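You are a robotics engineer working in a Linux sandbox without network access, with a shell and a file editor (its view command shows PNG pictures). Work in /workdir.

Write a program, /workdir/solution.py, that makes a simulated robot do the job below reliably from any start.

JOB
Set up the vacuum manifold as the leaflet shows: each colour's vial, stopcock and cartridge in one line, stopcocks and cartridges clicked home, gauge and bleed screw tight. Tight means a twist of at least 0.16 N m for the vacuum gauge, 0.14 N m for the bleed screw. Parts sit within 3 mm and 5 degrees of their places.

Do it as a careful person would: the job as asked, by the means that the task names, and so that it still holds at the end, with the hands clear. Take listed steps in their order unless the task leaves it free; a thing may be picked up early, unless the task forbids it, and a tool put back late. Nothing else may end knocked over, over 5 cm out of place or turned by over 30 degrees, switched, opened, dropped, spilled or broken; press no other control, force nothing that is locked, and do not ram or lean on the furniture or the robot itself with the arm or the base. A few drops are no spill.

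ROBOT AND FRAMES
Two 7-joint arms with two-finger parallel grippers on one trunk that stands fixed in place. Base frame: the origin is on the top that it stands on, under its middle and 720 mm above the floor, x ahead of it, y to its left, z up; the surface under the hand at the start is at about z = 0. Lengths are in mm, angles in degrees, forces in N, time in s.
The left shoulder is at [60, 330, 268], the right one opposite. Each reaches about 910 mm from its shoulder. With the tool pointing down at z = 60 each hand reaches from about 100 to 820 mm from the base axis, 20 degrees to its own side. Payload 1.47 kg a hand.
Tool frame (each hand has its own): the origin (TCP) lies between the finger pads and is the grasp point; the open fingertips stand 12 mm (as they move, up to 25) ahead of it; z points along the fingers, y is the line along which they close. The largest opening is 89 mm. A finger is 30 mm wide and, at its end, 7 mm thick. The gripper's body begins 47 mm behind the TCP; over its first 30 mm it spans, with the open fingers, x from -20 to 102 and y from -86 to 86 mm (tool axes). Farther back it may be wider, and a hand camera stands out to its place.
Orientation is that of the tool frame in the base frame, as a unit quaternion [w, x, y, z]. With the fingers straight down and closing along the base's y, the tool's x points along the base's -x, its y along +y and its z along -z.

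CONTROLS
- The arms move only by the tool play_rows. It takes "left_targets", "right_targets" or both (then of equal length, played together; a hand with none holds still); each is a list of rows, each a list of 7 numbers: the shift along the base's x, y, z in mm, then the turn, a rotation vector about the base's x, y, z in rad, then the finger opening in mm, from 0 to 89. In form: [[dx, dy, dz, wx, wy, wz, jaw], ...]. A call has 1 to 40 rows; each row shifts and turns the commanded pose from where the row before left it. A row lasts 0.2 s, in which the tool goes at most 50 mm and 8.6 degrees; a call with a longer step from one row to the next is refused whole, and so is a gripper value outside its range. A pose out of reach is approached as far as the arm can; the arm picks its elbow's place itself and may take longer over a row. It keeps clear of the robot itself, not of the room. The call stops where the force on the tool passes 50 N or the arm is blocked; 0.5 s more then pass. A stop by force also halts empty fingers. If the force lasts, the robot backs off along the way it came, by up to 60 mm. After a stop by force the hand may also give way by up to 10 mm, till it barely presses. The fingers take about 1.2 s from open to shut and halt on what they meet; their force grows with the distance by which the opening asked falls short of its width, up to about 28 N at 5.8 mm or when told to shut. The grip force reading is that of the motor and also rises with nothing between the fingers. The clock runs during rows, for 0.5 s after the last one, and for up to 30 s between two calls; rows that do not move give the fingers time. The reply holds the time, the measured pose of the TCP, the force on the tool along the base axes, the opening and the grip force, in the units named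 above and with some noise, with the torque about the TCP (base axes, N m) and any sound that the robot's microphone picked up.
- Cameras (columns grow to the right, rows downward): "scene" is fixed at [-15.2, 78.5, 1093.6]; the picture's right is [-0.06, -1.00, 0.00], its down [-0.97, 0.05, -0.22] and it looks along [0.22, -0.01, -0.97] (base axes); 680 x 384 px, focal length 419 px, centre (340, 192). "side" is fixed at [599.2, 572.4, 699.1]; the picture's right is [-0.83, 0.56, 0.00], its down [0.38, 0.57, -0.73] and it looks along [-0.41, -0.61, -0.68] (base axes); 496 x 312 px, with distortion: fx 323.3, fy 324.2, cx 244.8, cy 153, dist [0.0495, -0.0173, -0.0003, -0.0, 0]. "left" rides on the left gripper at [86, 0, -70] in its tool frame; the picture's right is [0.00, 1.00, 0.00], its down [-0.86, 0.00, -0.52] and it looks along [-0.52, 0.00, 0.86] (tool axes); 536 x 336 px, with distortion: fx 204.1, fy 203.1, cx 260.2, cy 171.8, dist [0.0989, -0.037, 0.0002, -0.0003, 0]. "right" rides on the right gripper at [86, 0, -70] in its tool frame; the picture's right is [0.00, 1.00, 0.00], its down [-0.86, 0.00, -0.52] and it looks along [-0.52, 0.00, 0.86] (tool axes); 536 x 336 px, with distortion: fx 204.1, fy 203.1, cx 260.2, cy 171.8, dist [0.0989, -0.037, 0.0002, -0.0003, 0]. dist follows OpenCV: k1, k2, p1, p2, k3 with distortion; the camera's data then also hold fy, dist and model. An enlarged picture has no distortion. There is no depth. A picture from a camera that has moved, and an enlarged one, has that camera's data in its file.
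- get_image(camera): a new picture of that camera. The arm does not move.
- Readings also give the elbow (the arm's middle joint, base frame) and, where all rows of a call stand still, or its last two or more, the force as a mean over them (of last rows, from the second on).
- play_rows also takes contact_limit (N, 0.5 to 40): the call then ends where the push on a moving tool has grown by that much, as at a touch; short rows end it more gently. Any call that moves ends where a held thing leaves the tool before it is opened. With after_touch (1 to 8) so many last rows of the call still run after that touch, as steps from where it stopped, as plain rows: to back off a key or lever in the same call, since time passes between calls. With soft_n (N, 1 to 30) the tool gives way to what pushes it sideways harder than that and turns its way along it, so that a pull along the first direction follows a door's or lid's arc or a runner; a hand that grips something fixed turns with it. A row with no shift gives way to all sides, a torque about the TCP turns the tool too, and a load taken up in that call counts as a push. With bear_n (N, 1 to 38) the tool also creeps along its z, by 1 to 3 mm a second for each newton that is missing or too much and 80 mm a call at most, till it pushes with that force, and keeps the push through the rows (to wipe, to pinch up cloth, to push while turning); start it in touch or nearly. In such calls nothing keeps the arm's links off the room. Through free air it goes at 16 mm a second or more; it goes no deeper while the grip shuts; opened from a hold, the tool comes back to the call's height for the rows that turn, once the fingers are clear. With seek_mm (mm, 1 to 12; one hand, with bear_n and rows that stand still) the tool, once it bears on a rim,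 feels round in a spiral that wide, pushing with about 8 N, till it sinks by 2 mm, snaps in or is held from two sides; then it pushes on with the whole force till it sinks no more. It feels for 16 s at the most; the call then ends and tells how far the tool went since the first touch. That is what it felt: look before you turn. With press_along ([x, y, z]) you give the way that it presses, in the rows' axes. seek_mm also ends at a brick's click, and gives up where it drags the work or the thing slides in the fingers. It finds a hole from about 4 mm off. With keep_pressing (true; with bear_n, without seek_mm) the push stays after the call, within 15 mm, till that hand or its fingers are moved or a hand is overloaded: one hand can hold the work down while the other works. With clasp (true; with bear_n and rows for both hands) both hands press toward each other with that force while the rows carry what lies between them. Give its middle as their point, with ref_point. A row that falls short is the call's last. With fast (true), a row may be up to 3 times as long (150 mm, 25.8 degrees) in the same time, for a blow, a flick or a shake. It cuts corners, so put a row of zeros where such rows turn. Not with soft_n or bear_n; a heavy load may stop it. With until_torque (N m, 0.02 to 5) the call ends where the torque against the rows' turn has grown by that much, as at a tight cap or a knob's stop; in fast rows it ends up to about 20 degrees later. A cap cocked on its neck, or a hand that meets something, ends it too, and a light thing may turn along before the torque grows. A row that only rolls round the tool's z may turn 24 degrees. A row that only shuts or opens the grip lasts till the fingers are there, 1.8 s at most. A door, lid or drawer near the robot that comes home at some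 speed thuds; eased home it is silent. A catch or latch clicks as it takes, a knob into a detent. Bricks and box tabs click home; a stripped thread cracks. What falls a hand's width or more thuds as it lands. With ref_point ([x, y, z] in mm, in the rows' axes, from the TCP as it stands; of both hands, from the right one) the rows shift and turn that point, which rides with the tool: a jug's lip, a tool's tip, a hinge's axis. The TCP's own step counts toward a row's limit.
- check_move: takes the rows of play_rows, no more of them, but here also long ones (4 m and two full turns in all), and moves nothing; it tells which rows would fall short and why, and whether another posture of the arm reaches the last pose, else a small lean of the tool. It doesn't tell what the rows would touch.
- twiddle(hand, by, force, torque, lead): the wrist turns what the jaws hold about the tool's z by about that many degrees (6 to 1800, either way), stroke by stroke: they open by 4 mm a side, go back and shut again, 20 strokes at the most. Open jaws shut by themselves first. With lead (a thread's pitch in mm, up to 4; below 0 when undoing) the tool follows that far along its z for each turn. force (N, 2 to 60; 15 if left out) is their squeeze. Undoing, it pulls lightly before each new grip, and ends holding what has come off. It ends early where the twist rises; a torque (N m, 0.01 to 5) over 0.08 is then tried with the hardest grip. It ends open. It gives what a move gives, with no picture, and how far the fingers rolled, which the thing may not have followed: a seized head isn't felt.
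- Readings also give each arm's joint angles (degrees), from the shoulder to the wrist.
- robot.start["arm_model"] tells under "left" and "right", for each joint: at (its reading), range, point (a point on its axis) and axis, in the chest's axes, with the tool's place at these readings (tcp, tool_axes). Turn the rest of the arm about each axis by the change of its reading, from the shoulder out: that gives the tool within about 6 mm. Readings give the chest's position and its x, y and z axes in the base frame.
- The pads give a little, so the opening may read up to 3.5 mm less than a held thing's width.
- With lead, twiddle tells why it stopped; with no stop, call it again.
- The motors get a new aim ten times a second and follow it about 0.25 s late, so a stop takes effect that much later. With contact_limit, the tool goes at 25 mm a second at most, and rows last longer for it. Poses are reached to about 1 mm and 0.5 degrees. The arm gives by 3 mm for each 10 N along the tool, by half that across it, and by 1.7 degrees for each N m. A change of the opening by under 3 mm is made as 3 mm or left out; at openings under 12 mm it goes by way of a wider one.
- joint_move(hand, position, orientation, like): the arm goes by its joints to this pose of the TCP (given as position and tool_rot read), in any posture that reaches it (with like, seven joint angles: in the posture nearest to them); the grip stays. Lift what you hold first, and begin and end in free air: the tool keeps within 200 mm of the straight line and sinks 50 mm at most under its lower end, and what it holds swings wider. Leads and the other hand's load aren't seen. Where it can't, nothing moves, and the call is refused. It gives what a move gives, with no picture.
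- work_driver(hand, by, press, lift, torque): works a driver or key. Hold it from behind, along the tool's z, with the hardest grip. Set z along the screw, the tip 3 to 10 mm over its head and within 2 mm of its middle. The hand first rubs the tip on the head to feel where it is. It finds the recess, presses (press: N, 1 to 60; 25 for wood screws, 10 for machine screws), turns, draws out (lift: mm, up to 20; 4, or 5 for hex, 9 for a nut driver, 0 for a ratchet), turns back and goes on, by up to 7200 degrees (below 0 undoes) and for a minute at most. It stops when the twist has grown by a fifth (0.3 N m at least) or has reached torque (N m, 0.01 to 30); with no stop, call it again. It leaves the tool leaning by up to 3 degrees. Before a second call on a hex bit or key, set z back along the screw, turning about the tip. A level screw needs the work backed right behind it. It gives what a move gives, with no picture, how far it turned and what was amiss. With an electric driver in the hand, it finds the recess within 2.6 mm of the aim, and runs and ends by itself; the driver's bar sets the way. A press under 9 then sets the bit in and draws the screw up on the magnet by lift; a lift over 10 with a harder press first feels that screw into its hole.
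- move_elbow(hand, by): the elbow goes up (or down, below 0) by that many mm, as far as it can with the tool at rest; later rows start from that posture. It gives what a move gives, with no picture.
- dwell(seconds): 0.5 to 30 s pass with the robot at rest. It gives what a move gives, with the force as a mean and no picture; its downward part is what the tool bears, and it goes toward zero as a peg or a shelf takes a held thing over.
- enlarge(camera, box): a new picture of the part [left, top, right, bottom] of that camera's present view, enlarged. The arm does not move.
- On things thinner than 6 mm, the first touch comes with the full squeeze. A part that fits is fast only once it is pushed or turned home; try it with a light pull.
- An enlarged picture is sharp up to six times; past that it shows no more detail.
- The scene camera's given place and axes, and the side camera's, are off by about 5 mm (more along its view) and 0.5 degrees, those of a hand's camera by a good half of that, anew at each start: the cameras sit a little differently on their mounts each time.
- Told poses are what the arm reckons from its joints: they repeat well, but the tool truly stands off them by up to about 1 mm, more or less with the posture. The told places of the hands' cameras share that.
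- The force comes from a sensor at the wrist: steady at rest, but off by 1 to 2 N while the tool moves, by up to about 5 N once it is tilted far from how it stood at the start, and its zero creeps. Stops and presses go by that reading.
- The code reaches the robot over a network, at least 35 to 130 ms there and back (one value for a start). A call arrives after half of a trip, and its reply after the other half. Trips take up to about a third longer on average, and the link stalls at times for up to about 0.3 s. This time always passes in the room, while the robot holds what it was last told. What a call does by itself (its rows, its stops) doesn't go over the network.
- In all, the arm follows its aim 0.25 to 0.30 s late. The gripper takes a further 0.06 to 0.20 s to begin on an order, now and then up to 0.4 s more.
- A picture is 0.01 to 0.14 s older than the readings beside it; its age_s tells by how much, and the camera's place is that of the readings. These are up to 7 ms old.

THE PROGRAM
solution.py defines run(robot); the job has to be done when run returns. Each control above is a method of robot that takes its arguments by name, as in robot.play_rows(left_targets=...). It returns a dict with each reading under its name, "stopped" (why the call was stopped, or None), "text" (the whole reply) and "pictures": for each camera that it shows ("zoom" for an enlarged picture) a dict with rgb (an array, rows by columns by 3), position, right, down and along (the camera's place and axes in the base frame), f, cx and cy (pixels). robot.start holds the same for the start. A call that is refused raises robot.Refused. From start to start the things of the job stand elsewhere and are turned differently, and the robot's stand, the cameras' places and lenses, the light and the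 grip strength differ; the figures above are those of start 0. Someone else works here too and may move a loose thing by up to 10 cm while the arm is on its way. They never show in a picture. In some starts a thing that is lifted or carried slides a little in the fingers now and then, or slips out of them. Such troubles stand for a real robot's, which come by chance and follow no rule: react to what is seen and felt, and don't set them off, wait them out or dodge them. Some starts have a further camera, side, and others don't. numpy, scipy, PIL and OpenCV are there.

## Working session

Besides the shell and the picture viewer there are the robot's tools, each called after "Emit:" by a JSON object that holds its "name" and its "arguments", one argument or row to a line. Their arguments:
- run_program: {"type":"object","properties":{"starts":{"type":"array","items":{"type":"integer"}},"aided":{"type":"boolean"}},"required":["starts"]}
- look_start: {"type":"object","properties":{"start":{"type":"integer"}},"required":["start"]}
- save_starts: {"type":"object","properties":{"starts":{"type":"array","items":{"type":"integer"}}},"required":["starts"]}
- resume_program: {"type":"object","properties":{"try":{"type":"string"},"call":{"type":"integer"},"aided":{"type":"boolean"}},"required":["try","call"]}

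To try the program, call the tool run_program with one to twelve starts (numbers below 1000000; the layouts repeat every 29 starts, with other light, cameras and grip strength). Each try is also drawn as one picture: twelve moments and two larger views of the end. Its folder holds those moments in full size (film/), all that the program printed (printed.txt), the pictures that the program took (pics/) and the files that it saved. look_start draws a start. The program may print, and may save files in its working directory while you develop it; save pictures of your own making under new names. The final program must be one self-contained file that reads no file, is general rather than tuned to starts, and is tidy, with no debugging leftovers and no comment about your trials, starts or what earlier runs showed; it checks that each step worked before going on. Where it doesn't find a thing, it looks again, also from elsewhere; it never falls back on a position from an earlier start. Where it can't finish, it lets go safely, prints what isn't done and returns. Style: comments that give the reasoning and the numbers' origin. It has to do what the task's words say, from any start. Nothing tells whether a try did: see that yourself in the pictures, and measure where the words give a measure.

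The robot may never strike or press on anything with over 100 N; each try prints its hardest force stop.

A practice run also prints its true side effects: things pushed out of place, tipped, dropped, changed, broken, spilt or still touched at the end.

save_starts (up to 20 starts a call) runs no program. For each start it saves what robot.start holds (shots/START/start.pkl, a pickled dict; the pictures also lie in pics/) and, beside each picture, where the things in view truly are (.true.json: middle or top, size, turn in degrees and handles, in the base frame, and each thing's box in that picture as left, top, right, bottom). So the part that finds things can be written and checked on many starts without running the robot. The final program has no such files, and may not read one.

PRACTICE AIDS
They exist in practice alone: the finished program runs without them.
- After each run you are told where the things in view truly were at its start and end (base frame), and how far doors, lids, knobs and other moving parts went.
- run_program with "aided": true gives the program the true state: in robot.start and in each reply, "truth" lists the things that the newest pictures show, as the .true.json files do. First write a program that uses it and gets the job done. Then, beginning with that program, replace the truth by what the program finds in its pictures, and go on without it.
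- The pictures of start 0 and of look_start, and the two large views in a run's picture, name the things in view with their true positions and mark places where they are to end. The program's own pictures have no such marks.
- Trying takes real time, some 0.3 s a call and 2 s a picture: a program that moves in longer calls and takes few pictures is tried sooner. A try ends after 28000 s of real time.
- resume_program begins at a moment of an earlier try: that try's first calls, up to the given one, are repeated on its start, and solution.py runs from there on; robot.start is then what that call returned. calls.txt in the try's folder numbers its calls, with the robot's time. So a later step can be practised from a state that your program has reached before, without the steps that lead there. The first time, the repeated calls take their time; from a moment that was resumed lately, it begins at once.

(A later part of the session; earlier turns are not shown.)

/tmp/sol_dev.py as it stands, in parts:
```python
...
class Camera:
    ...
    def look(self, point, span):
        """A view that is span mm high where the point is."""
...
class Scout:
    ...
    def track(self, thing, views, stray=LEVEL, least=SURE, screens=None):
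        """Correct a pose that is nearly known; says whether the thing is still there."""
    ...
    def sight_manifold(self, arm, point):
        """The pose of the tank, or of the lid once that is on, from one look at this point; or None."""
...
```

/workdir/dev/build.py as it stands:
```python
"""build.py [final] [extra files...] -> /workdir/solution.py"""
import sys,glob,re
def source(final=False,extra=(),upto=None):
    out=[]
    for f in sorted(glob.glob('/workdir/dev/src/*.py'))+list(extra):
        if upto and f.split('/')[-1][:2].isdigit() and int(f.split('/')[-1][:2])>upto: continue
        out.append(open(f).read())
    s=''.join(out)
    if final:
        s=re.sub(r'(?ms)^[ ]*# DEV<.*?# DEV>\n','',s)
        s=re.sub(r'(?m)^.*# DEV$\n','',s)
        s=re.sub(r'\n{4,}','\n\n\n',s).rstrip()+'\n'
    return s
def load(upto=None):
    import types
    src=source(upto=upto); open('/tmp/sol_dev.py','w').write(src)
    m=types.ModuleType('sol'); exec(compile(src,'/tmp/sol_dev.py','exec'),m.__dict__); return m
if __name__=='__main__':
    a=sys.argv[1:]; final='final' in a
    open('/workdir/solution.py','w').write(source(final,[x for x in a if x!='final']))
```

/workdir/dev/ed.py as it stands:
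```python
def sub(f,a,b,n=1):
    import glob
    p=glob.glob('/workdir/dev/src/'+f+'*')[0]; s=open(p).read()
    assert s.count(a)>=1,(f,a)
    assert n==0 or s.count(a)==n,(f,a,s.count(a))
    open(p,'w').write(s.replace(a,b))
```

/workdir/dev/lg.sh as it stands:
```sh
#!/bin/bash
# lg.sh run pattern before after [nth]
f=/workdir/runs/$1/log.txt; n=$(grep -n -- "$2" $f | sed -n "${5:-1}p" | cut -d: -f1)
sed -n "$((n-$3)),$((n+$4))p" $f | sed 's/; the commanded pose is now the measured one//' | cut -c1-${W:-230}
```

```bash
cd /workdir && cat > /tmp/e5.py <<'E'
import sys; sys.path.insert(0,'/workdir/dev')
from ed import sub
sub('05','''    def sight_manifold(self, arm, point):
        """The pose of the tank, or of the lid once that is on, from one look at this point; or None."""''','''    def sight_manifold(self, view):
        """The pose of the tank, or of the lid once that is on, if it is about where it was; or None."""''')
sub('05','self.track(whole, [arm.camera.look(point, 170)], least','self.track(whole, [view], least')
sub('05','seen = self.sight_manifold(arm, point)','seen = self.sight_manifold(arm.camera.look(point, 170))')
sub('07','self.scout.sight_manifold(arm, port)','self.scout.sight_manifold(arm.camera.look(port, 170))',2)
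sub('09',"""    if isinstance(x, (list, tuple, set)): return""","""    if isinstance(x, Thing): return None
    if isinstance(x, (list, tuple, set)): return""")
sub('09',"'find_leads', 'calibrate')","'find_leads', 'calibrate', 'sight_manifold', 'fit_lever')")
E
python /tmp/e5.py && python dev/build.py && W=200 dev/lg.sh 026_start140 "SETBACK" 10 22; grep -n "NOWAY\|REFUSED" runs/026_start*/log.txt | cut -c1-250
```

```text
@11 seating took 0.1
SET yellow vial left [[324.6, 131.2, 90.6] z[-0.005, 0.003, -1.0] x[-1.0, 0.0, 0.0]] cost 0.0
   . 140.4 #61 r joint {'dq': 1.0} [493.7, -319.4, 288.8] F [0.0, -0.3, 0.1] gap 88.9 ['head pan, tilt: [10.6, 61.9]']
   . 143.2 #62 r joint {'dq': 0.9} [230.7, -709.6, 398.6] F [0.1, 0.1, -0.1] gap 88.9 ['head pan, tilt: [10.6, 61.9]']
REFUSED left [-24.0, -45.0, 25.0, 144.0, -162.0, -79.0, 13.0] [-29.0, -35.0, 11.0, 145.0, -82.0, -10.0, 79.0] [525.03, 306.72, 411.78] [0.92, -0.18, -0.34] other [-52.0, -11.0, -12.0, 100.0, -2.0, 91.
REFUSED left [-24.0, -45.0, 25.0, 144.0, -162.0, -79.0, 13.0] [-37.0, -44.0, 7.0, 147.0, -92.0, -12.0, 77.0] [477.59, 239.89, 445.0] [0.91, -0.33, -0.25] other [-52.0, -11.0, -12.0, 100.0, -2.0, 91.0,
REFUSED left [-24.0, -45.0, 25.0, 144.0, -162.0, -79.0, 13.0] [-26.0, -32.0, 15.0, 140.0, -80.0, -8.0, 85.0] [547.9, 354.28, 434.03] [0.94, -0.11, -0.31] other [-52.0, -11.0, -12.0, 100.0, -2.0, 91.0,
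REFUSED left [-24.0, -45.0, 25.0, 144.0, -162.0, -79.0, 13.0] [-27.0, -38.0, 13.0, 137.0, -81.0, 0.0, 82.0] [534.27, 299.19, 505.96] [0.93, -0.32, -0.17] other [-52.0, -11.0, -12.0, 100.0, -2.0, 91.0,
REFUSED left [-24.0, -45.0, 25.0, 144.0, -162.0, -79.0, 13.0] [-19.0, -36.0, 25.0, 139.0, -78.0, -1.0, 79.0] [528.41, 477.63, 454.64] [0.97, -0.01, -0.25] other [-52.0, -11.0, -12.0, 100.0, -2.0, 91.0
@12 NOWAY the left arm has no clear way
SETBACK the left arm has no clear way
   . 146.8 #68 l play_  [183.0, 402.3, 269.4] F [0.3, 0.1, -0.3] gap 16.1 ['head pan, tilt: [10.6, 61.9]']
@13 seating took 0.1
SET yellow vial left [[323.9, 131.2, 90.6] z[0.005, -0.003, -1.0] x[1.0, -0.0, 0.0]] cost 0.0
REFUSED left [-24.0, -45.0, 25.0, 144.0, -162.0, -79.0, 13.0] [-29.0, -35.0, 11.0, 146.0, -82.0, -11.0, -11.0] [523.34, 308.11, 411.34] [0.92, -0.18, -0.34] other [-52.0, -11.0, -12.0, 100.0, -2.0, 91
   . 150.0 #70 l joint {'dq': 1.1} [476.3, 241.3, 444.4] F [-0.4, 0.0, -2.4] gap 16.1 ['head pan, tilt: [10.6, 61.9]']
REFUSED left [-35.0, -44.0, 6.0, 148.0, -93.0, -12.0, -12.0] [-50.0, -44.0, -11.0, 152.0, -21.0, 54.0, -39.0] [191.39, 13.43, 274.47] [0.03, -0.37, -0.93] other [-52.0, -11.0, -12.0, 100.0, -2.0, 91.0
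REFUSED left [-35.0, -44.0, 6.0, 148.0, -93.0, -12.0, -12.0] [-28.0, -19.0, 5.0, 137.0, 2.0, 62.0, -24.0] [402.21, 188.09, 225.07] [0.0, -0.0, -1.0] other [-52.0, -11.0, -12.0, 100.0, -2.0, 91.0, 116.
REFUSED left [-35.0, -44.0, 6.0, 148.0, -93.0, -12.0, -12.0] [-33.0, -38.0, 4.0, 139.0, -46.0, 34.0, -21.0] [422.11, 65.2, 441.38] [0.42, -0.74, -0.53] other [-52.0, -11.0, -12.0, 100.0, -2.0, 91.0, 1
REFUSED left [-35.0, -44.0, 6.0, 148.0, -93.0, -12.0, -12.0] [-24.0, -21.0, 5.0, 134.0, -4.0, 74.0, -6.0] [372.04, 205.7, 244.99] [-0.14, -0.05, -0.99] other [-52.0, -11.0, -12.0, 100.0, -2.0, 91.0, 1
@14 NOWAY the left arm has no clear way
SETBACK the left arm has no clear way
   . 152.3 #75 l play_  [476.3, 241.5, 444.2] F [-0.2, -0.1, -2.0] gap 16.1 ['head pan, tilt: [10.6, 61.9]']
@15 seating took 0.3
SET yellow vial left [[324.2, 130.8, 90.6] z[0.003, 0.005, -1.0] x[0.0, 1.0, 0.0]] cost 1.4
REFUSED left [-36.0, -44.0, 6.0, 147.0, -93.0, -12.0, -12.0] [-34.0, -25.0, -3.0, 147.0, -1.0, 58.0, -126.0] [324.25, 130.84, 194.6] [0.0, 0.0, -1.0] other [-52.0, -11.0, -12.0, 100.0, -2.0, 91.0, 116
REFUSED left [-36.0, -44.0, 6.0, 147.0, -93.0, -12.0, -12.0] [-27.0, -19.0, 4.0, 136.0, 2.0, 62.0, -114.0] [402.56, 187.69, 225.07] [0.0, 0.0, -1.0] other [-52.0, -11.0, -12.0, 100.0, -2.0, 91.0, 116.
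REFUSED left [-36.0, -44.0, 6.0, 147.0, -93.0, -12.0, -12.0] [-49.0, -44.0, -12.0, 151.0, -21.0, 54.0, -129.0] [191.42, 12.72, 273.63] [0.04, -0.36, -0.93] other [-52.0, -11.0, -12.0, 100.0, -2.0, 91.
REFUSED left [-36.0, -44.0, 6.0, 147.0, -93.0, -12.0, -12.0] [-23.0, -21.0, 4.0, 134.0, -4.0, 74.0, -96.0] [372.33, 204.93, 245.22] [-0.14, -0.04, -0.99] other [-52.0, -11.0, -12.0, 100.0, -2.0, 91.0,
REFUSED left [-36.0, -44.0, 6.0, 147.0, -93.0, -12.0, -12.0] [-33.0, -37.0, 4.0, 139.0, -46.0, 34.0, -66.0] [422.27, 63.76, 442.2] [0.42, -0.74, -0.53] other [-52.0, -11.0, -12.0, 100.0, -2.0, 91.0, 1
@16 NOWAY the left arm has no clear way
SETBACK the left arm has no clear way
   . 155.9 #81 l play_  [476.3, 241.5, 444.2] F [-0.1, -0.1, -2.2] gap 16.1 ['head pan, tilt: [10.6, 61.9]']
runs/026_start117/log.txt:21:REFUSED right [64.0, 22.0, -2.0, 99.0, 1.0, 59.0, 151.0] [71.0, 21.0, 4.0, 99.0, -2.0, 61.0, 136.0] [206.8, 215.34, 178.21] [0.0, 0.0, -1.0] other [52.0, -11.0, 12.0, 100.0, 2.0, 91.0, -116.0]
runs/026_start117/log.txt:23:REFUSED right [64.0, 22.0, -2.0, 99.0, 1.0, 59.0, 151.0] [71.0, 21.0, 4.0, 99.0, -2.0, 61.0, 136.0] [206.8, 215.34, 178.21] [0.0, 0.0, -1.0] other [52.0, -11.0, 12.0, 100.0, 2.0, 91.0, -116.0]
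runs/026_start117/log.txt:25:REFUSED right [64.0, 22.0, -2.0, 99.0, 1.0, 59.0, 151.0] [71.0, 21.0, 4.0, 99.0, -2.0, 61.0, 136.0] [206.8, 215.34, 178.21] [0.0, 0.0, -1.0] other [52.0, -11.0, 12.0, 100.0, 2.0, 91.0, -116.0]
runs/026_start117/log.txt:27:REFUSED right [64.0, 22.0, -2.0, 99.0, 1.0, 59.0, 151.0] [71.0, 21.0, 4.0, 99.0, -2.0, 61.0, 136.0] [206.8, 215.34, 178.21] [0.0, 0.0, -1.0] other [52.0, -11.0, 12.0, 100.0, 2.0, 91.0, -116.0]
runs/026_start117/log.txt:29:REFUSED right [64.0, 22.0, -2.0, 99.0, 1.0, 59.0, 151.0] [71.0, 21.0, 4.0, 99.0, -2.0, 61.0, 136.0] [206.8, 215.34, 178.21] [0.0, 0.0, -1.0] other [52.0, -11.0, 12.0, 100.0, 2.0, 91.0, -116.0]
runs/026_start117/log.txt:31:@2 NOWAY the right arm has no clear way
runs/026_start117/log.txt:33:REFUSED right [72.0, 17.0, 4.0, 108.0, -25.0, 63.0, 118.0] [71.0, 21.0, 4.0, 99.0, -2.0, 61.0, 136.0] [206.8, 215.34, 178.21] [0.0, 0.0, -1.0] other [52.0, -11.0, 12.0, 100.0, 2.0, 91.0, -116.0]
runs/026_start117/log.txt:35:REFUSED right [72.0, 17.0, 4.0, 108.0, -25.0, 63.0, 118.0] [71.0, 21.0, 4.0, 99.0, -2.0, 61.0, 136.0] [206.8, 215.34, 178.21] [0.0, 0.0, -1.0] other [52.0, -11.0, 12.0, 100.0, 2.0, 91.0, -116.0]
runs/026_start117/log.txt:37:REFUSED right [72.0, 17.0, 4.0, 108.0, -25.0, 63.0, 118.0] [71.0, 21.0, 4.0, 99.0, -2.0, 61.0, 136.0] [206.8, 215.34, 178.21] [0.0, 0.0, -1.0] other [52.0, -11.0, 12.0, 100.0, 2.0, 91.0, -116.0]
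runs/026_start117/log.txt:39:REFUSED right [72.0, 17.0, 4.0, 108.0, -25.0, 63.0, 118.0] [71.0, 21.0, 4.0, 99.0, -2.0, 61.0, 136.0] [206.8, 215.34, 178.21] [0.0, 0.0, -1.0] other [52.0, -11.0, 12.0, 100.0, 2.0, 91.0, -116.0]
runs/026_start117/log.txt:41:REFUSED right [72.0, 17.0, 4.0, 108.0, -25.0, 63.0, 118.0] [71.0, 21.0, 4.0, 99.0, -2.0, 61.0, 136.0] [206.8, 215.34, 178.21] [0.0, 0.0, -1.0] other [52.0, -11.0, 12.0, 100.0, 2.0, 91.0, -116.0]
runs/026_start117/log.txt:43:@3 NOWAY the right arm has no clear way
runs/026_start140/log.txt:83:REFUSED left [-24.0, -45.0, 25.0, 144.0, -162.0, -79.0, 13.0] [-29.0, -35.0, 11.0, 145.0, -82.0, -10.0, 79.0] [525.03, 306.72, 411.78] [0.92, -0.18, -0.34] other [-52.0, -11.0, -12.0, 100.0, -2.0, 91.0, 116.0]
runs/026_start140/log.txt:84:REFUSED left [-24.0, -45.0, 25.0, 144.0, -162.0, -79.0, 13.0] [-37.0, -44.0, 7.0, 147.0, -92.0, -12.0, 77.0] [477.59, 239.89, 445.0] [0.91, -0.33, -0.25] other [-52.0, -11.0, -12.0, 100.0, -2.0, 91.0, 116.0]
runs/026_start140/log.txt:85:REFUSED left [-24.0, -45.0, 25.0, 144.0, -162.0, -79.0, 13.0] [-26.0, -32.0, 15.0, 140.0, -80.0, -8.0, 85.0] [547.9, 354.28, 434.03] [0.94, -0.11, -0.31] other [-52.0, -11.0, -12.0, 100.0, -2.0, 91.0, 116.0]
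runs/026_start140/log.txt:86:REFUSED left [-24.0, -45.0, 25.0, 144.0, -162.0, -79.0, 13.0] [-27.0, -38.0, 13.0, 137.0, -81.0, 0.0, 82.0] [534.27, 299.19, 505.96] [0.93, -0.32, -0.17] other [-52.0, -11.0, -12.0, 100.0, -2.0, 91.0, 116.0]
runs/026_start140/log.txt:87:REFUSED left [-24.0, -45.0, 25.0, 144.0, -162.0, -79.0, 13.0] [-19.0, -36.0, 25.0, 139.0, -78.0, -1.0, 79.0] [528.41, 477.63, 454.64] [0.97, -0.01, -0.25] other [-52.0, -11.0, -12.0, 100.0, -2.0, 91.0, 116.0]
runs/026_start140/log.txt:88:@12 NOWAY the left arm has no clear way
runs/026_start140/log.txt:93:REFUSED left [-24.0, -45.0, 25.0, 144.0, -162.0, -79.0, 13.0] [-29.0, -35.0, 11.0, 146.0, -82.0, -11.0, -11.0] [523.34, 308.11, 411.34] [0.92, -0.18, -0.34] other [-52.0, -11.0, -12.0, 100.0, -2.0, 91.0, 116.0]
runs/026_start140/log.txt:95:REFUSED left [-35.0, -44.0, 6.0, 148.0, -93.0, -12.0, -12.0] [-50.0, -44.0, -11.0, 152.0, -21.0, 54.0, -39.0] [191.39, 13.43, 274.47] [0.03, -0.37, -0.93] other [-52.0, -11.0, -12.0, 100.0, -2.0, 91.0, 116.0]
runs/026_start140/log.txt:96:REFUSED left [-35.0, -44.0, 6.0, 148.0, -93.0, -12.0, -12.0] [-28.0, -19.0, 5.0, 137.0, 2.0, 62.0, -24.0] [402.21, 188.09, 225.07] [0.0, -0.0, -1.0] other [-52.0, -11.0, -12.0, 100.0, -2.0, 91.0, 116.0]
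runs/026_start140/log.txt:97:REFUSED left [-35.0, -44.0, 6.0, 148.0, -93.0, -12.0, -12.0] [-33.0, -38.0, 4.0, 139.0, -46.0, 34.0, -21.0] [422.11, 65.2, 441.38] [0.42, -0.74, -0.53] other [-52.0, -11.0, -12.0, 100.0, -2.0, 91.0, 116.0]
runs/026_start140/log.txt:98:REFUSED left [-35.0, -44.0, 6.0, 148.0, -93.0, -12.0, -12.0] [-24.0, -21.0, 5.0, 134.0, -4.0, 74.0, -6.0] [372.04, 205.7, 244.99] [-0.14, -0.05, -0.99] other [-52.0, -11.0, -12.0, 100.0, -2.0, 91.0, 116.0]
runs/026_start140/log.txt:99:@14 NOWAY the left arm has no clear way
runs/026_start140/log.txt:104:REFUSED left [-36.0, -44.0, 6.0, 147.0, -93.0, -12.0, -12.0] [-34.0, -25.0, -3.0, 147.0, -1.0, 58.0, -126.0] [324.25, 130.84, 194.6] [0.0, 0.0, -1.0] other [-52.0, -11.0, -12.0, 100.0, -2.0, 91.0, 116.0]
runs/026_start140/log.txt:105:REFUSED left [-36.0, -44.0, 6.0, 147.0, -93.0, -12.0, -12.0] [-27.0, -19.0, 4.0, 136.0, 2.0, 62.0, -114.0] [402.56, 187.69, 225.07] [0.0, 0.0, -1.0] other [-52.0, -11.0, -12.0, 100.0, -2.0, 91.0, 116.0]
runs/026_start140/log.txt:106:REFUSED left [-36.0, -44.0, 6.0, 147.0, -93.0, -12.0, -12.0] [-49.0, -44.0, -12.0, 151.0, -21.0, 54.0, -129.0] [191.42, 12.72, 273.63] [0.04, -0.36, -0.93] other [-52.0, -11.0, -12.0, 100.0, -2.0, 91.0, 116.0]
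runs/026_start140/log.txt:107:REFUSED left [-36.0, -44.0, 6.0, 147.0, -93.0, -12.0, -12.0] [-23.0, -21.0, 4.0, 134.0, -4.0, 74.0, -96.0] [372.33, 204.93, 245.22] [-0.14, -0.04, -0.99] other [-52.0, -11.0, -12.0, 100.0, -2.0, 91.0, 116.0]
runs/026_start140/log.txt:108:REFUSED left [-36.0, -44.0, 6.0, 147.0, -93.0, -12.0, -12.0] [-33.0, -37.0, 4.0, 139.0, -46.0, 34.0, -66.0] [422.27, 63.76, 442.2] [0.42, -0.74, -0.53] other [-52.0, -11.0, -12.0, 100.0, -2.0, 91.0, 116.0]
runs/026_start140/log.txt:109:@16 NOWAY the left arm has no clear way
runs/026_start140/log.txt:114:REFUSED left [-36.0, -44.0, 6.0, 147.0, -93.0, -12.0, -12.0] [-36.0, -25.0, -1.0, 147.0, -1.0, 58.0, 54.0] [324.3, 131.58, 194.6] [-0.0, -0.0, -1.0] other [-52.0, -11.0, -12.0, 100.0, -2.0, 91.0, 116.0]
runs/026_start140/log.txt:115:REFUSED left [-36.0, -44.0, 6.0, 147.0, -93.0, -12.0, -12.0] [-50.0, -44.0, -10.0, 151.0, -21.0, 54.0, 51.0] [190.82, 13.16, 275.8] [0.02, -0.37, -0.93] other [-52.0, -11.0, -12.0, 100.0, -2.0, 91.0, 116.0]
runs/026_start140/log.txt:116:REFUSED left [-36.0, -44.0, 6.0, 147.0, -93.0, -12.0, -12.0] [-29.0, -19.0, 6.0, 136.0, 2.0, 62.0, 66.0] [402.61, 188.43, 225.07] [-0.0, -0.0, -1.0] other [-52.0, -11.0, -12.0, 100.0, -2.0, 91.0, 116.0]
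runs/026_start140/log.txt:117:REFUSED left [-36.0, -44.0, 6.0, 147.0, -93.0, -12.0, -12.0] [-34.0, -37.0, 4.0, 139.0, -46.0, 34.0, 24.0] [422.34, 64.16, 442.42] [0.42, -0.74, -0.53] other [-52.0, -11.0, -12.0, 100.0, -2.0, 91.0, 116.0]
runs/026_start140/log.txt:118:REFUSED left [-36.0, -44.0, 6.0, 147.0, -93.0, -12.0, -12.0] [-15.0, -28.0, 26.0, 134.0, 6.0, 76.0, 56.0] [379.64, 404.48, 265.51] [-0.06, -0.12, -0.99] other [-52.0, -11.0, -12.0, 100.0, -2.0, 91.0, 116.0]
runs/026_start140/log.txt:119:@18 NOWAY the left arm has no clear way
runs/026_start140/log.txt:124:REFUSED left [-36.0, -44.0, 6.0, 147.0, -93.0, -12.0, -12.0] [-54.0, -28.0, 2.0, 146.0, -47.0, 17.0, 47.0] [351.41, -46.25, 338.08] [0.28, -0.73, -0.62] other [-52.0, -11.0, -12.0, 100.0, -2.0, 91.0, 116.0]
runs/026_start140/log.txt:125:REFUSED left [-36.0, -44.0, 6.0, 147.0, -93.0, -12.0, -12.0] [-51.0, -25.0, -0.0, 140.0, -47.0, 21.0, 48.0] [361.99, -63.8, 367.28] [0.27, -0.75, -0.61] other [-52.0, -11.0, -12.0, 100.0, -2.0, 91.0, 116.0]
runs/026_start140/log.txt:126:REFUSED left [-36.0, -44.0, 6.0, 147.0, -93.0, -12.0, -12.0] [-67.0, -19.0, 8.0, 146.0, 3.0, 53.0, 118.0] [238.4, 27.1, 173.1] [0.0, -0.0, -1.0] other [-52.0, -11.0, -12.0, 100.0, -2.0, 91.0, 116.0]
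runs/026_start140/log.txt:127:REFUSED left [-36.0, -44.0, 6.0, 147.0, -93.0, -12.0, -12.0] [-53.0, -36.0, 4.0, 142.0, -46.0, 29.0, 49.0] [324.79, -41.58, 410.36] [0.19, -0.81, -0.55] other [-52.0, -11.0, -12.0, 100.0, -2.0, 91.0, 116.0]
runs/026_start140/log.txt:128:REFUSED left [-36.0, -44.0, 6.0, 147.0, -93.0, -12.0, -12.0] [-56.0, -40.0, -1.0, 139.0, -49.0, 35.0, 43.0] [247.01, -69.82, 451.21] [0.05, -0.85, -0.52] other [-52.0, -11.0, -12.0, 100.0, -2.0, 91.0, 116.0]
runs/026_start140/log.txt:129:@20 NOWAY the left arm has no clear way
runs/026_start140/log.txt:134:REFUSED left [-36.0, -44.0, 6.0, 147.0, -93.0, -12.0, -12.0] [-56.0, -28.0, 4.0, 146.0, -46.0, 17.0, 24.0] [350.84, -46.74, 337.61] [0.26, -0.74, -0.62] other [-52.0, -11.0, -12.0, 100.0, -2.0, 91.0, 116.0]
runs/026_start140/log.txt:135:REFUSED left [-36.0, -44.0, 6.0, 147.0, -93.0, -12.0, -12.0] [-70.0, -19.0, 10.0, 146.0, 4.0, 53.0, 72.0] [238.2, 27.09, 173.1] [-0.0, 0.0, -1.0] other [-52.0, -11.0, -12.0, 100.0, -2.0, 91.0, 116.0]
runs/026_start140/log.txt:136:REFUSED left [-36.0, -44.0, 6.0, 147.0, -93.0, -12.0, -12.0] [-55.0, -36.0, 5.0, 142.0, -46.0, 29.0, 26.0] [323.79, -42.01, 410.24] [0.18, -0.81, -0.55] other [-52.0, -11.0, -12.0, 100.0, -2.0, 91.0, 116.0]
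runs/026_start140/log.txt:137:REFUSED left [-36.0, -44.0, 6.0, 147.0, -93.0, -12.0, -12.0] [-59.0, -39.0, 1.0, 139.0, -48.0, 35.0, 19.0] [242.82, -71.42, 449.89] [0.02, -0.85, -0.52] other [-52.0, -11.0, -12.0, 100.0, -2.0, 91.0, 116.0]
runs/026_start140/log.txt:138:REFUSED left [-36.0, -44.0, 6.0, 147.0, -93.0, -12.0, -12.0] [-51.0, -26.0, 8.0, 139.0, -48.0, 25.0, 39.0] [398.73, -24.34, 364.37] [0.27, -0.75, -0.61] other [-52.0, -11.0, -12.0, 100.0, -2.0, 91.0, 116.0]
runs/026_start140/log.txt:139:@22 NOWAY the left arm has no clear way
runs/026_start140/log.txt:144:REFUSED left [-36.0, -44.0, 6.0, 147.0, -93.0, -12.0, -12.0] [-54.0, -28.0, 2.0, 146.0, -47.0, 17.0, 2.0] [351.62, -46.12, 338.11] [0.28, -0.73, -0.62] other [-52.0, -11.0, -12.0, 100.0, -2.0, 91.0, 116.0]
runs/026_start140/log.txt:145:REFUSED left [-36.0, -44.0, 6.0, 147.0, -93.0, -12.0, -12.0] [-50.0, -25.0, -1.0, 140.0, -47.0, 21.0, 3.0] [362.22, -63.65, 367.29] [0.27, -0.75, -0.61] other [-52.0, -11.0, -12.0, 100.0, -2.0, 91.0, 116.0]
runs/026_start140/log.txt:146:REFUSED left [-36.0, -44.0, 6.0, 147.0, -93.0, -12.0, -12.0] [-67.0, -19.0, 7.0, 146.0, 3.0, 53.0, 28.0] [238.06, 26.94, 173.1] [-0.0, 0.0, -1.0] other [-52.0, -11.0, -12.0, 100.0, -2.0, 91.0, 116.0]
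runs/026_start140/log.txt:147:REFUSED left [-36.0, -44.0, 6.0, 147.0, -93.0, -12.0, -12.0] [-53.0, -36.0, 4.0, 142.0, -46.0, 29.0, 4.0] [325.0, -41.46, 410.37] [0.19, -0.81, -0.55] other [-52.0, -11.0, -12.0, 100.0, -2.0, 91.0, 116.0]
runs/026_start140/log.txt:148:REFUSED left [-36.0, -44.0, 6.0, 147.0, -93.0, -12.0, -12.0] [-49.0, -26.0, 6.0, 139.0, -48.0, 25.0, 17.0] [398.84, -24.35, 365.22] [0.28, -0.74, -0.61] other [-52.0, -11.0, -12.0, 100.0, -2.0, 91.0, 116.0]
```

```bash
cd /workdir && ls runs/026_start140/film; sed -n 60,80p runs/026_start140/log.txt | cut -c1-170; sed -n 149,175p runs/026_start140/log.txt | cut -c1-170
```

```text
00_0s.png
01_14s.png
02_29s.png
03_42s.png
04_55s.png
05_121s.png
06_128s.png
07_143s.png
08_160s.png
09_178s.png
10_210s.png
11_236s.png
  fit_at blue vial 0.66 [[226.7, 389.0, 118.6] z[-0.007, 0.006, -1.0] x[1.0, 0.06, -0.01]] 0.74 [[226.5, 389.2, 5.0] z[0.0, -0.0, 1.0] x[1.0, -0.05, -0.0]]
  fit_at blue vial 0.35 [[226.6, 389.7, 22.2] z[-0.007, -0.005, 1.0] x[1.0, 0.04, 0.01]] 0.77 [[226.4, 389.2, 5.0] z[0.0, -0.0, 1.0] x[1.0, 0.03, -0.0]]
  fit_at blue stopcock 0.31 [[227.4, 390.1, 85.3] z[-0.132, -0.049, -0.99] x[0.39, -0.92, -0.01]] 0.0 [[225.2, 405.8, 6.5] z[0.0, -1.0, 0.0] x[0.94, -0.0, -0.34]]
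  fit_at blue cartridge 0.19 [[232.1, 384.4, 123.4] z[-0.094, 0.086, -0.992] x[0.96, 0.29, -0.07]] 0.08 [[199.1, 345.4, 7.2] z[0.664, 0.747, 0.047] x[-0.75, 0.66, -0.0]]
locate blue vial 0.77 [[226.4, 389.2, 5.0] z[0.0, -0.0, 1.0] x[1.0, 0.03, -0.0]] rivals [0.31, 0.19] pic #50 err [0.4, 0.2, 0.0] tilt 0/0 yaw -107.0
@8 track
track vial holder 0.49 [[248.6, 382.9, -0.0] z[-0.0, 0.0, 1.0] x[-0.96, 0.29, -0.0]] moved 0.1 pic #50
@9 picking took 44.8
PICK yellow vial left set in cost 2.69 tool [[182.4, 402.6, 88.1] z[0.0, 0.0, -1.0] x[-0.93, 0.37, -0.0]] w 16.6 30.6 grip [[-0.0, -0.0, 83.1] z[0.0, 0.0, -1.0] x[-0.87, 
   . 121.3 #51 l play_  [180.3, 529.5, 206.4] F [0.5, 0.3, -0.1] gap 30.8 ['head pan, tilt: [10.6, 61.9]']
   . 123.9 #52 l joint {'dq': 1.6} [376.2, 607.8, 393.0] F [-2.6, -1.2, -1.8] gap 30.8 ['head pan, tilt: [10.6, 61.9]']
   . 126.4 #53 l joint {'dq': 0.7} [182.1, 402.7, 225.3] F [0.4, 0.2, -0.1] gap 30.8 ['head pan, tilt: [10.6, 61.9]']
   . 127.8 #55 l play_  [182.0, 402.8, 152.2] F [0.3, 0.2, 0.2] gap 30.8 ['head pan, tilt: [10.6, 61.9]']
@10 track
track yellow vial 0.7 [[182.6, 402.5, 5.0] z[0.0, -0.0, 1.0] x[0.99, 0.14, -0.0]] moved 0.31 pic #56 err [0.6, 0.5, -0.0] tilt 0/0 yaw -107.0
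   . 128.8 #57 l play_  [182.7, 402.0, 143.4] F [0.5, 0.3, 0.0] gap 30.8 ['head pan, tilt: [10.6, 61.9]']
   . 133.1 #58 l play_ {'contact_limit': 4} [182.8, 402.0, 87.6] F [0.5, 0.2, -0.2] gap 30.8 ['head pan, tilt: [10.6, 61.9]']
   . 134.6 #59 l play_  [182.8, 401.9, 87.6] F [0.6, 0.1, -0.2] gap 16.1 ['head pan, tilt: [10.6, 61.9]']
   . 138.0 #60 l play_  [183.0, 402.3, 269.7] F [0.3, 0.1, -0.3] gap 16.1 ['head pan, tilt: [10.6, 61.9]']
@11 seating took 0.1
SET yellow vial left [[324.6, 131.2, 90.6] z[-0.005, 0.003, -1.0] x[-1.0, 0.0, 0.0]] cost 0.0
   . 174.4 #106 l play_  [398.4, -24.4, 365.3] F [2.6, 1.4, -0.5] gap 16.1 ['head pan, tilt: [10.6, 61.9]']
   . 176.4 #107 l joint {'dq': 2.8} [264.9, -0.6, 184.0] F [0.7, 0.3, 0.4] gap 16.1 ['head pan, tilt: [10.6, 61.9]']
   . 177.9 #108 l joint {'dq': 3.1} [159.6, -30.6, 142.8] F [0.6, 0.5, 0.0] gap 16.1 ['head pan, tilt: [10.6, 61.9]']
   . 178.9 #110 l play_  [159.8, -28.9, 142.6] F [0.6, 0.4, -0.2] gap 16.1 ['head pan, tilt: [10.6, 61.9]']
   . 184.0 #111 l play_ {'contact_limit': 8} [160.2, -31.2, 82.5] F [0.5, 0.6, 0.9] gap 16.1 ['head pan, tilt: [10.6, 61.9]', "stopped in row 20 (left hand): the force on
   . 185.2 #112 l play_ {'contact_limit': np.float64(6.9)} [160.2, -31.0, 82.5] F [0.5, 0.5, 1.1] gap 16.1 ['head pan, tilt: [10.6, 61.9]', "stopped in row 3 (left hand):
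   . 186.5 #113 l play_  [160.2, -31.0, 82.4] F [0.5, 0.3, -0.1] gap 29.9 ['head pan, tilt: [10.6, 61.9]']
   . 187.8 #114 l play_  [160.3, -30.0, 125.1] F [0.4, 0.5, -0.2] gap 29.9 ['head pan, tilt: [10.6, 61.9]']
   . 190.9 #115 l joint {'dq': 0.6} [289.9, 497.2, 206.8] F [0.7, 0.2, 0.0] gap 29.9 ['head pan, tilt: [10.6, 61.9]']
   . 193.2 #117 l joint {'dq': 1.3} [335.1, 325.0, 206.5] F [0.6, 0.9, 0.2] gap 29.9 ['head pan, tilt: [10.6, 61.9]']
@24 locate
  fit_at blue vial 0.65 [[226.2, 389.1, 118.5] z[0.001, 0.01, -1.0] x[1.0, -0.02, 0.0]] 0.77 [[226.2, 389.7, 5.0] z[-0.0, 0.0, 1.0] x[1.0, -0.02, 0.0]]
  fit_at blue stopcock 0.41 [[226.2, 382.4, 59.4] z[0.011, 0.465, -0.885] x[0.23, 0.86, 0.46]] 0.22 [[225.0, 391.1, 18.0] z[-0.0, -0.0, 1.0] x[0.87, 0.49, 0.0]]
  fit_at blue cartridge 0.42 [[226.6, 389.0, 110.7] z[-0.006, 0.018, -1.0] x[0.95, -0.3, -0.01]] 0.27 [[226.6, 389.5, 17.0] z[0.0, -0.0, 1.0] x[0.97, -0.25, -0.0]]
locate blue vial 0.77 [[226.2, 389.7, 5.0] z[-0.0, 0.0, 1.0] x[1.0, -0.02, 0.0]] rivals [0.41, 0.42] pic #118 err [0.2, 0.7, 0.0] tilt 0/0 yaw -107.0
@25 locate
  fit_at red vial 0.46 [[268.3, 375.8, 101.4] z[0.043, 0.024, -0.999] x[0.99, 0.11, 0.05]] 0.76 [[270.3, 376.5, 5.0] z[0.0, -0.0, 1.0] x[0.99, 0.12, -0.0]]
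  fit_at red stopcock 0.4 [[269.9, 373.8, 36.3] z[0.131, 0.245, 0.961] x[-0.99, 0.13, 0.1]] 0.3 [[272.6, 379.3, 18.0] z[0.0, -0.0, 1.0] x[0.78, -0.62, -0.0]]
  fit_at red cartridge 0.4 [[271.5, 377.1, 105.5] z[-0.021, -0.007, -1.0] x[0.96, -0.27, -0.02]] 0.36 [[270.5, 376.7, 17.0] z[-0.0, 0.0, 1.0] x[0.99, 0.16, 0.0]]
locate red vial 0.76 [[270.3, 376.5, 5.0] z[0.0, -0.0, 1.0] x[0.99, 0.12, -0.0]] rivals [0.4, 0.4] pic #118 err [0.3, 0.5, 0.0] tilt 0/0 yaw -107.0
@26 track
track vial holder 0.5 [[248.7, 383.0, -0.0] z[-0.0, 0.0, 1.0] x[-0.96, 0.29, -0.0]] moved 0.11 pic #118 err [0.7, 1.0, -0.5] tilt 0/0 yaw -107.0
@27 picking took 11.3
PICK blue vial right set in cost 1.03 tool [[228.4, 387.4, 87.8] z[-0.144, 0.15, -0.978] x[0.68, -0.7, -0.21]] w 16.6 30.6 grip [[14.1, 0.0, 81.6] z[-0.208, -0.0, -0.978]
   . 209.9 #119 r play_  [229.4, -710.0, 400.0] F [-0.1, 0.0, -0.2] gap 30.8 ['head pan, tilt: [10.6, 61.9]']
   . 212.7 #120 l joint {'dq': 1.8} [231.0, 709.2, 400.2] F [0.7, 0.3, 0.0] gap 29.9 ['head pan, tilt: [10.6, 61.9]']
   . 214.6 #121 r joint {'dq': 2.9} [413.5, -395.2, 485.6] F [0.0, 0.2, -0.9] gap 30.8 ['head pan, tilt: [10.6, 61.9]']
```

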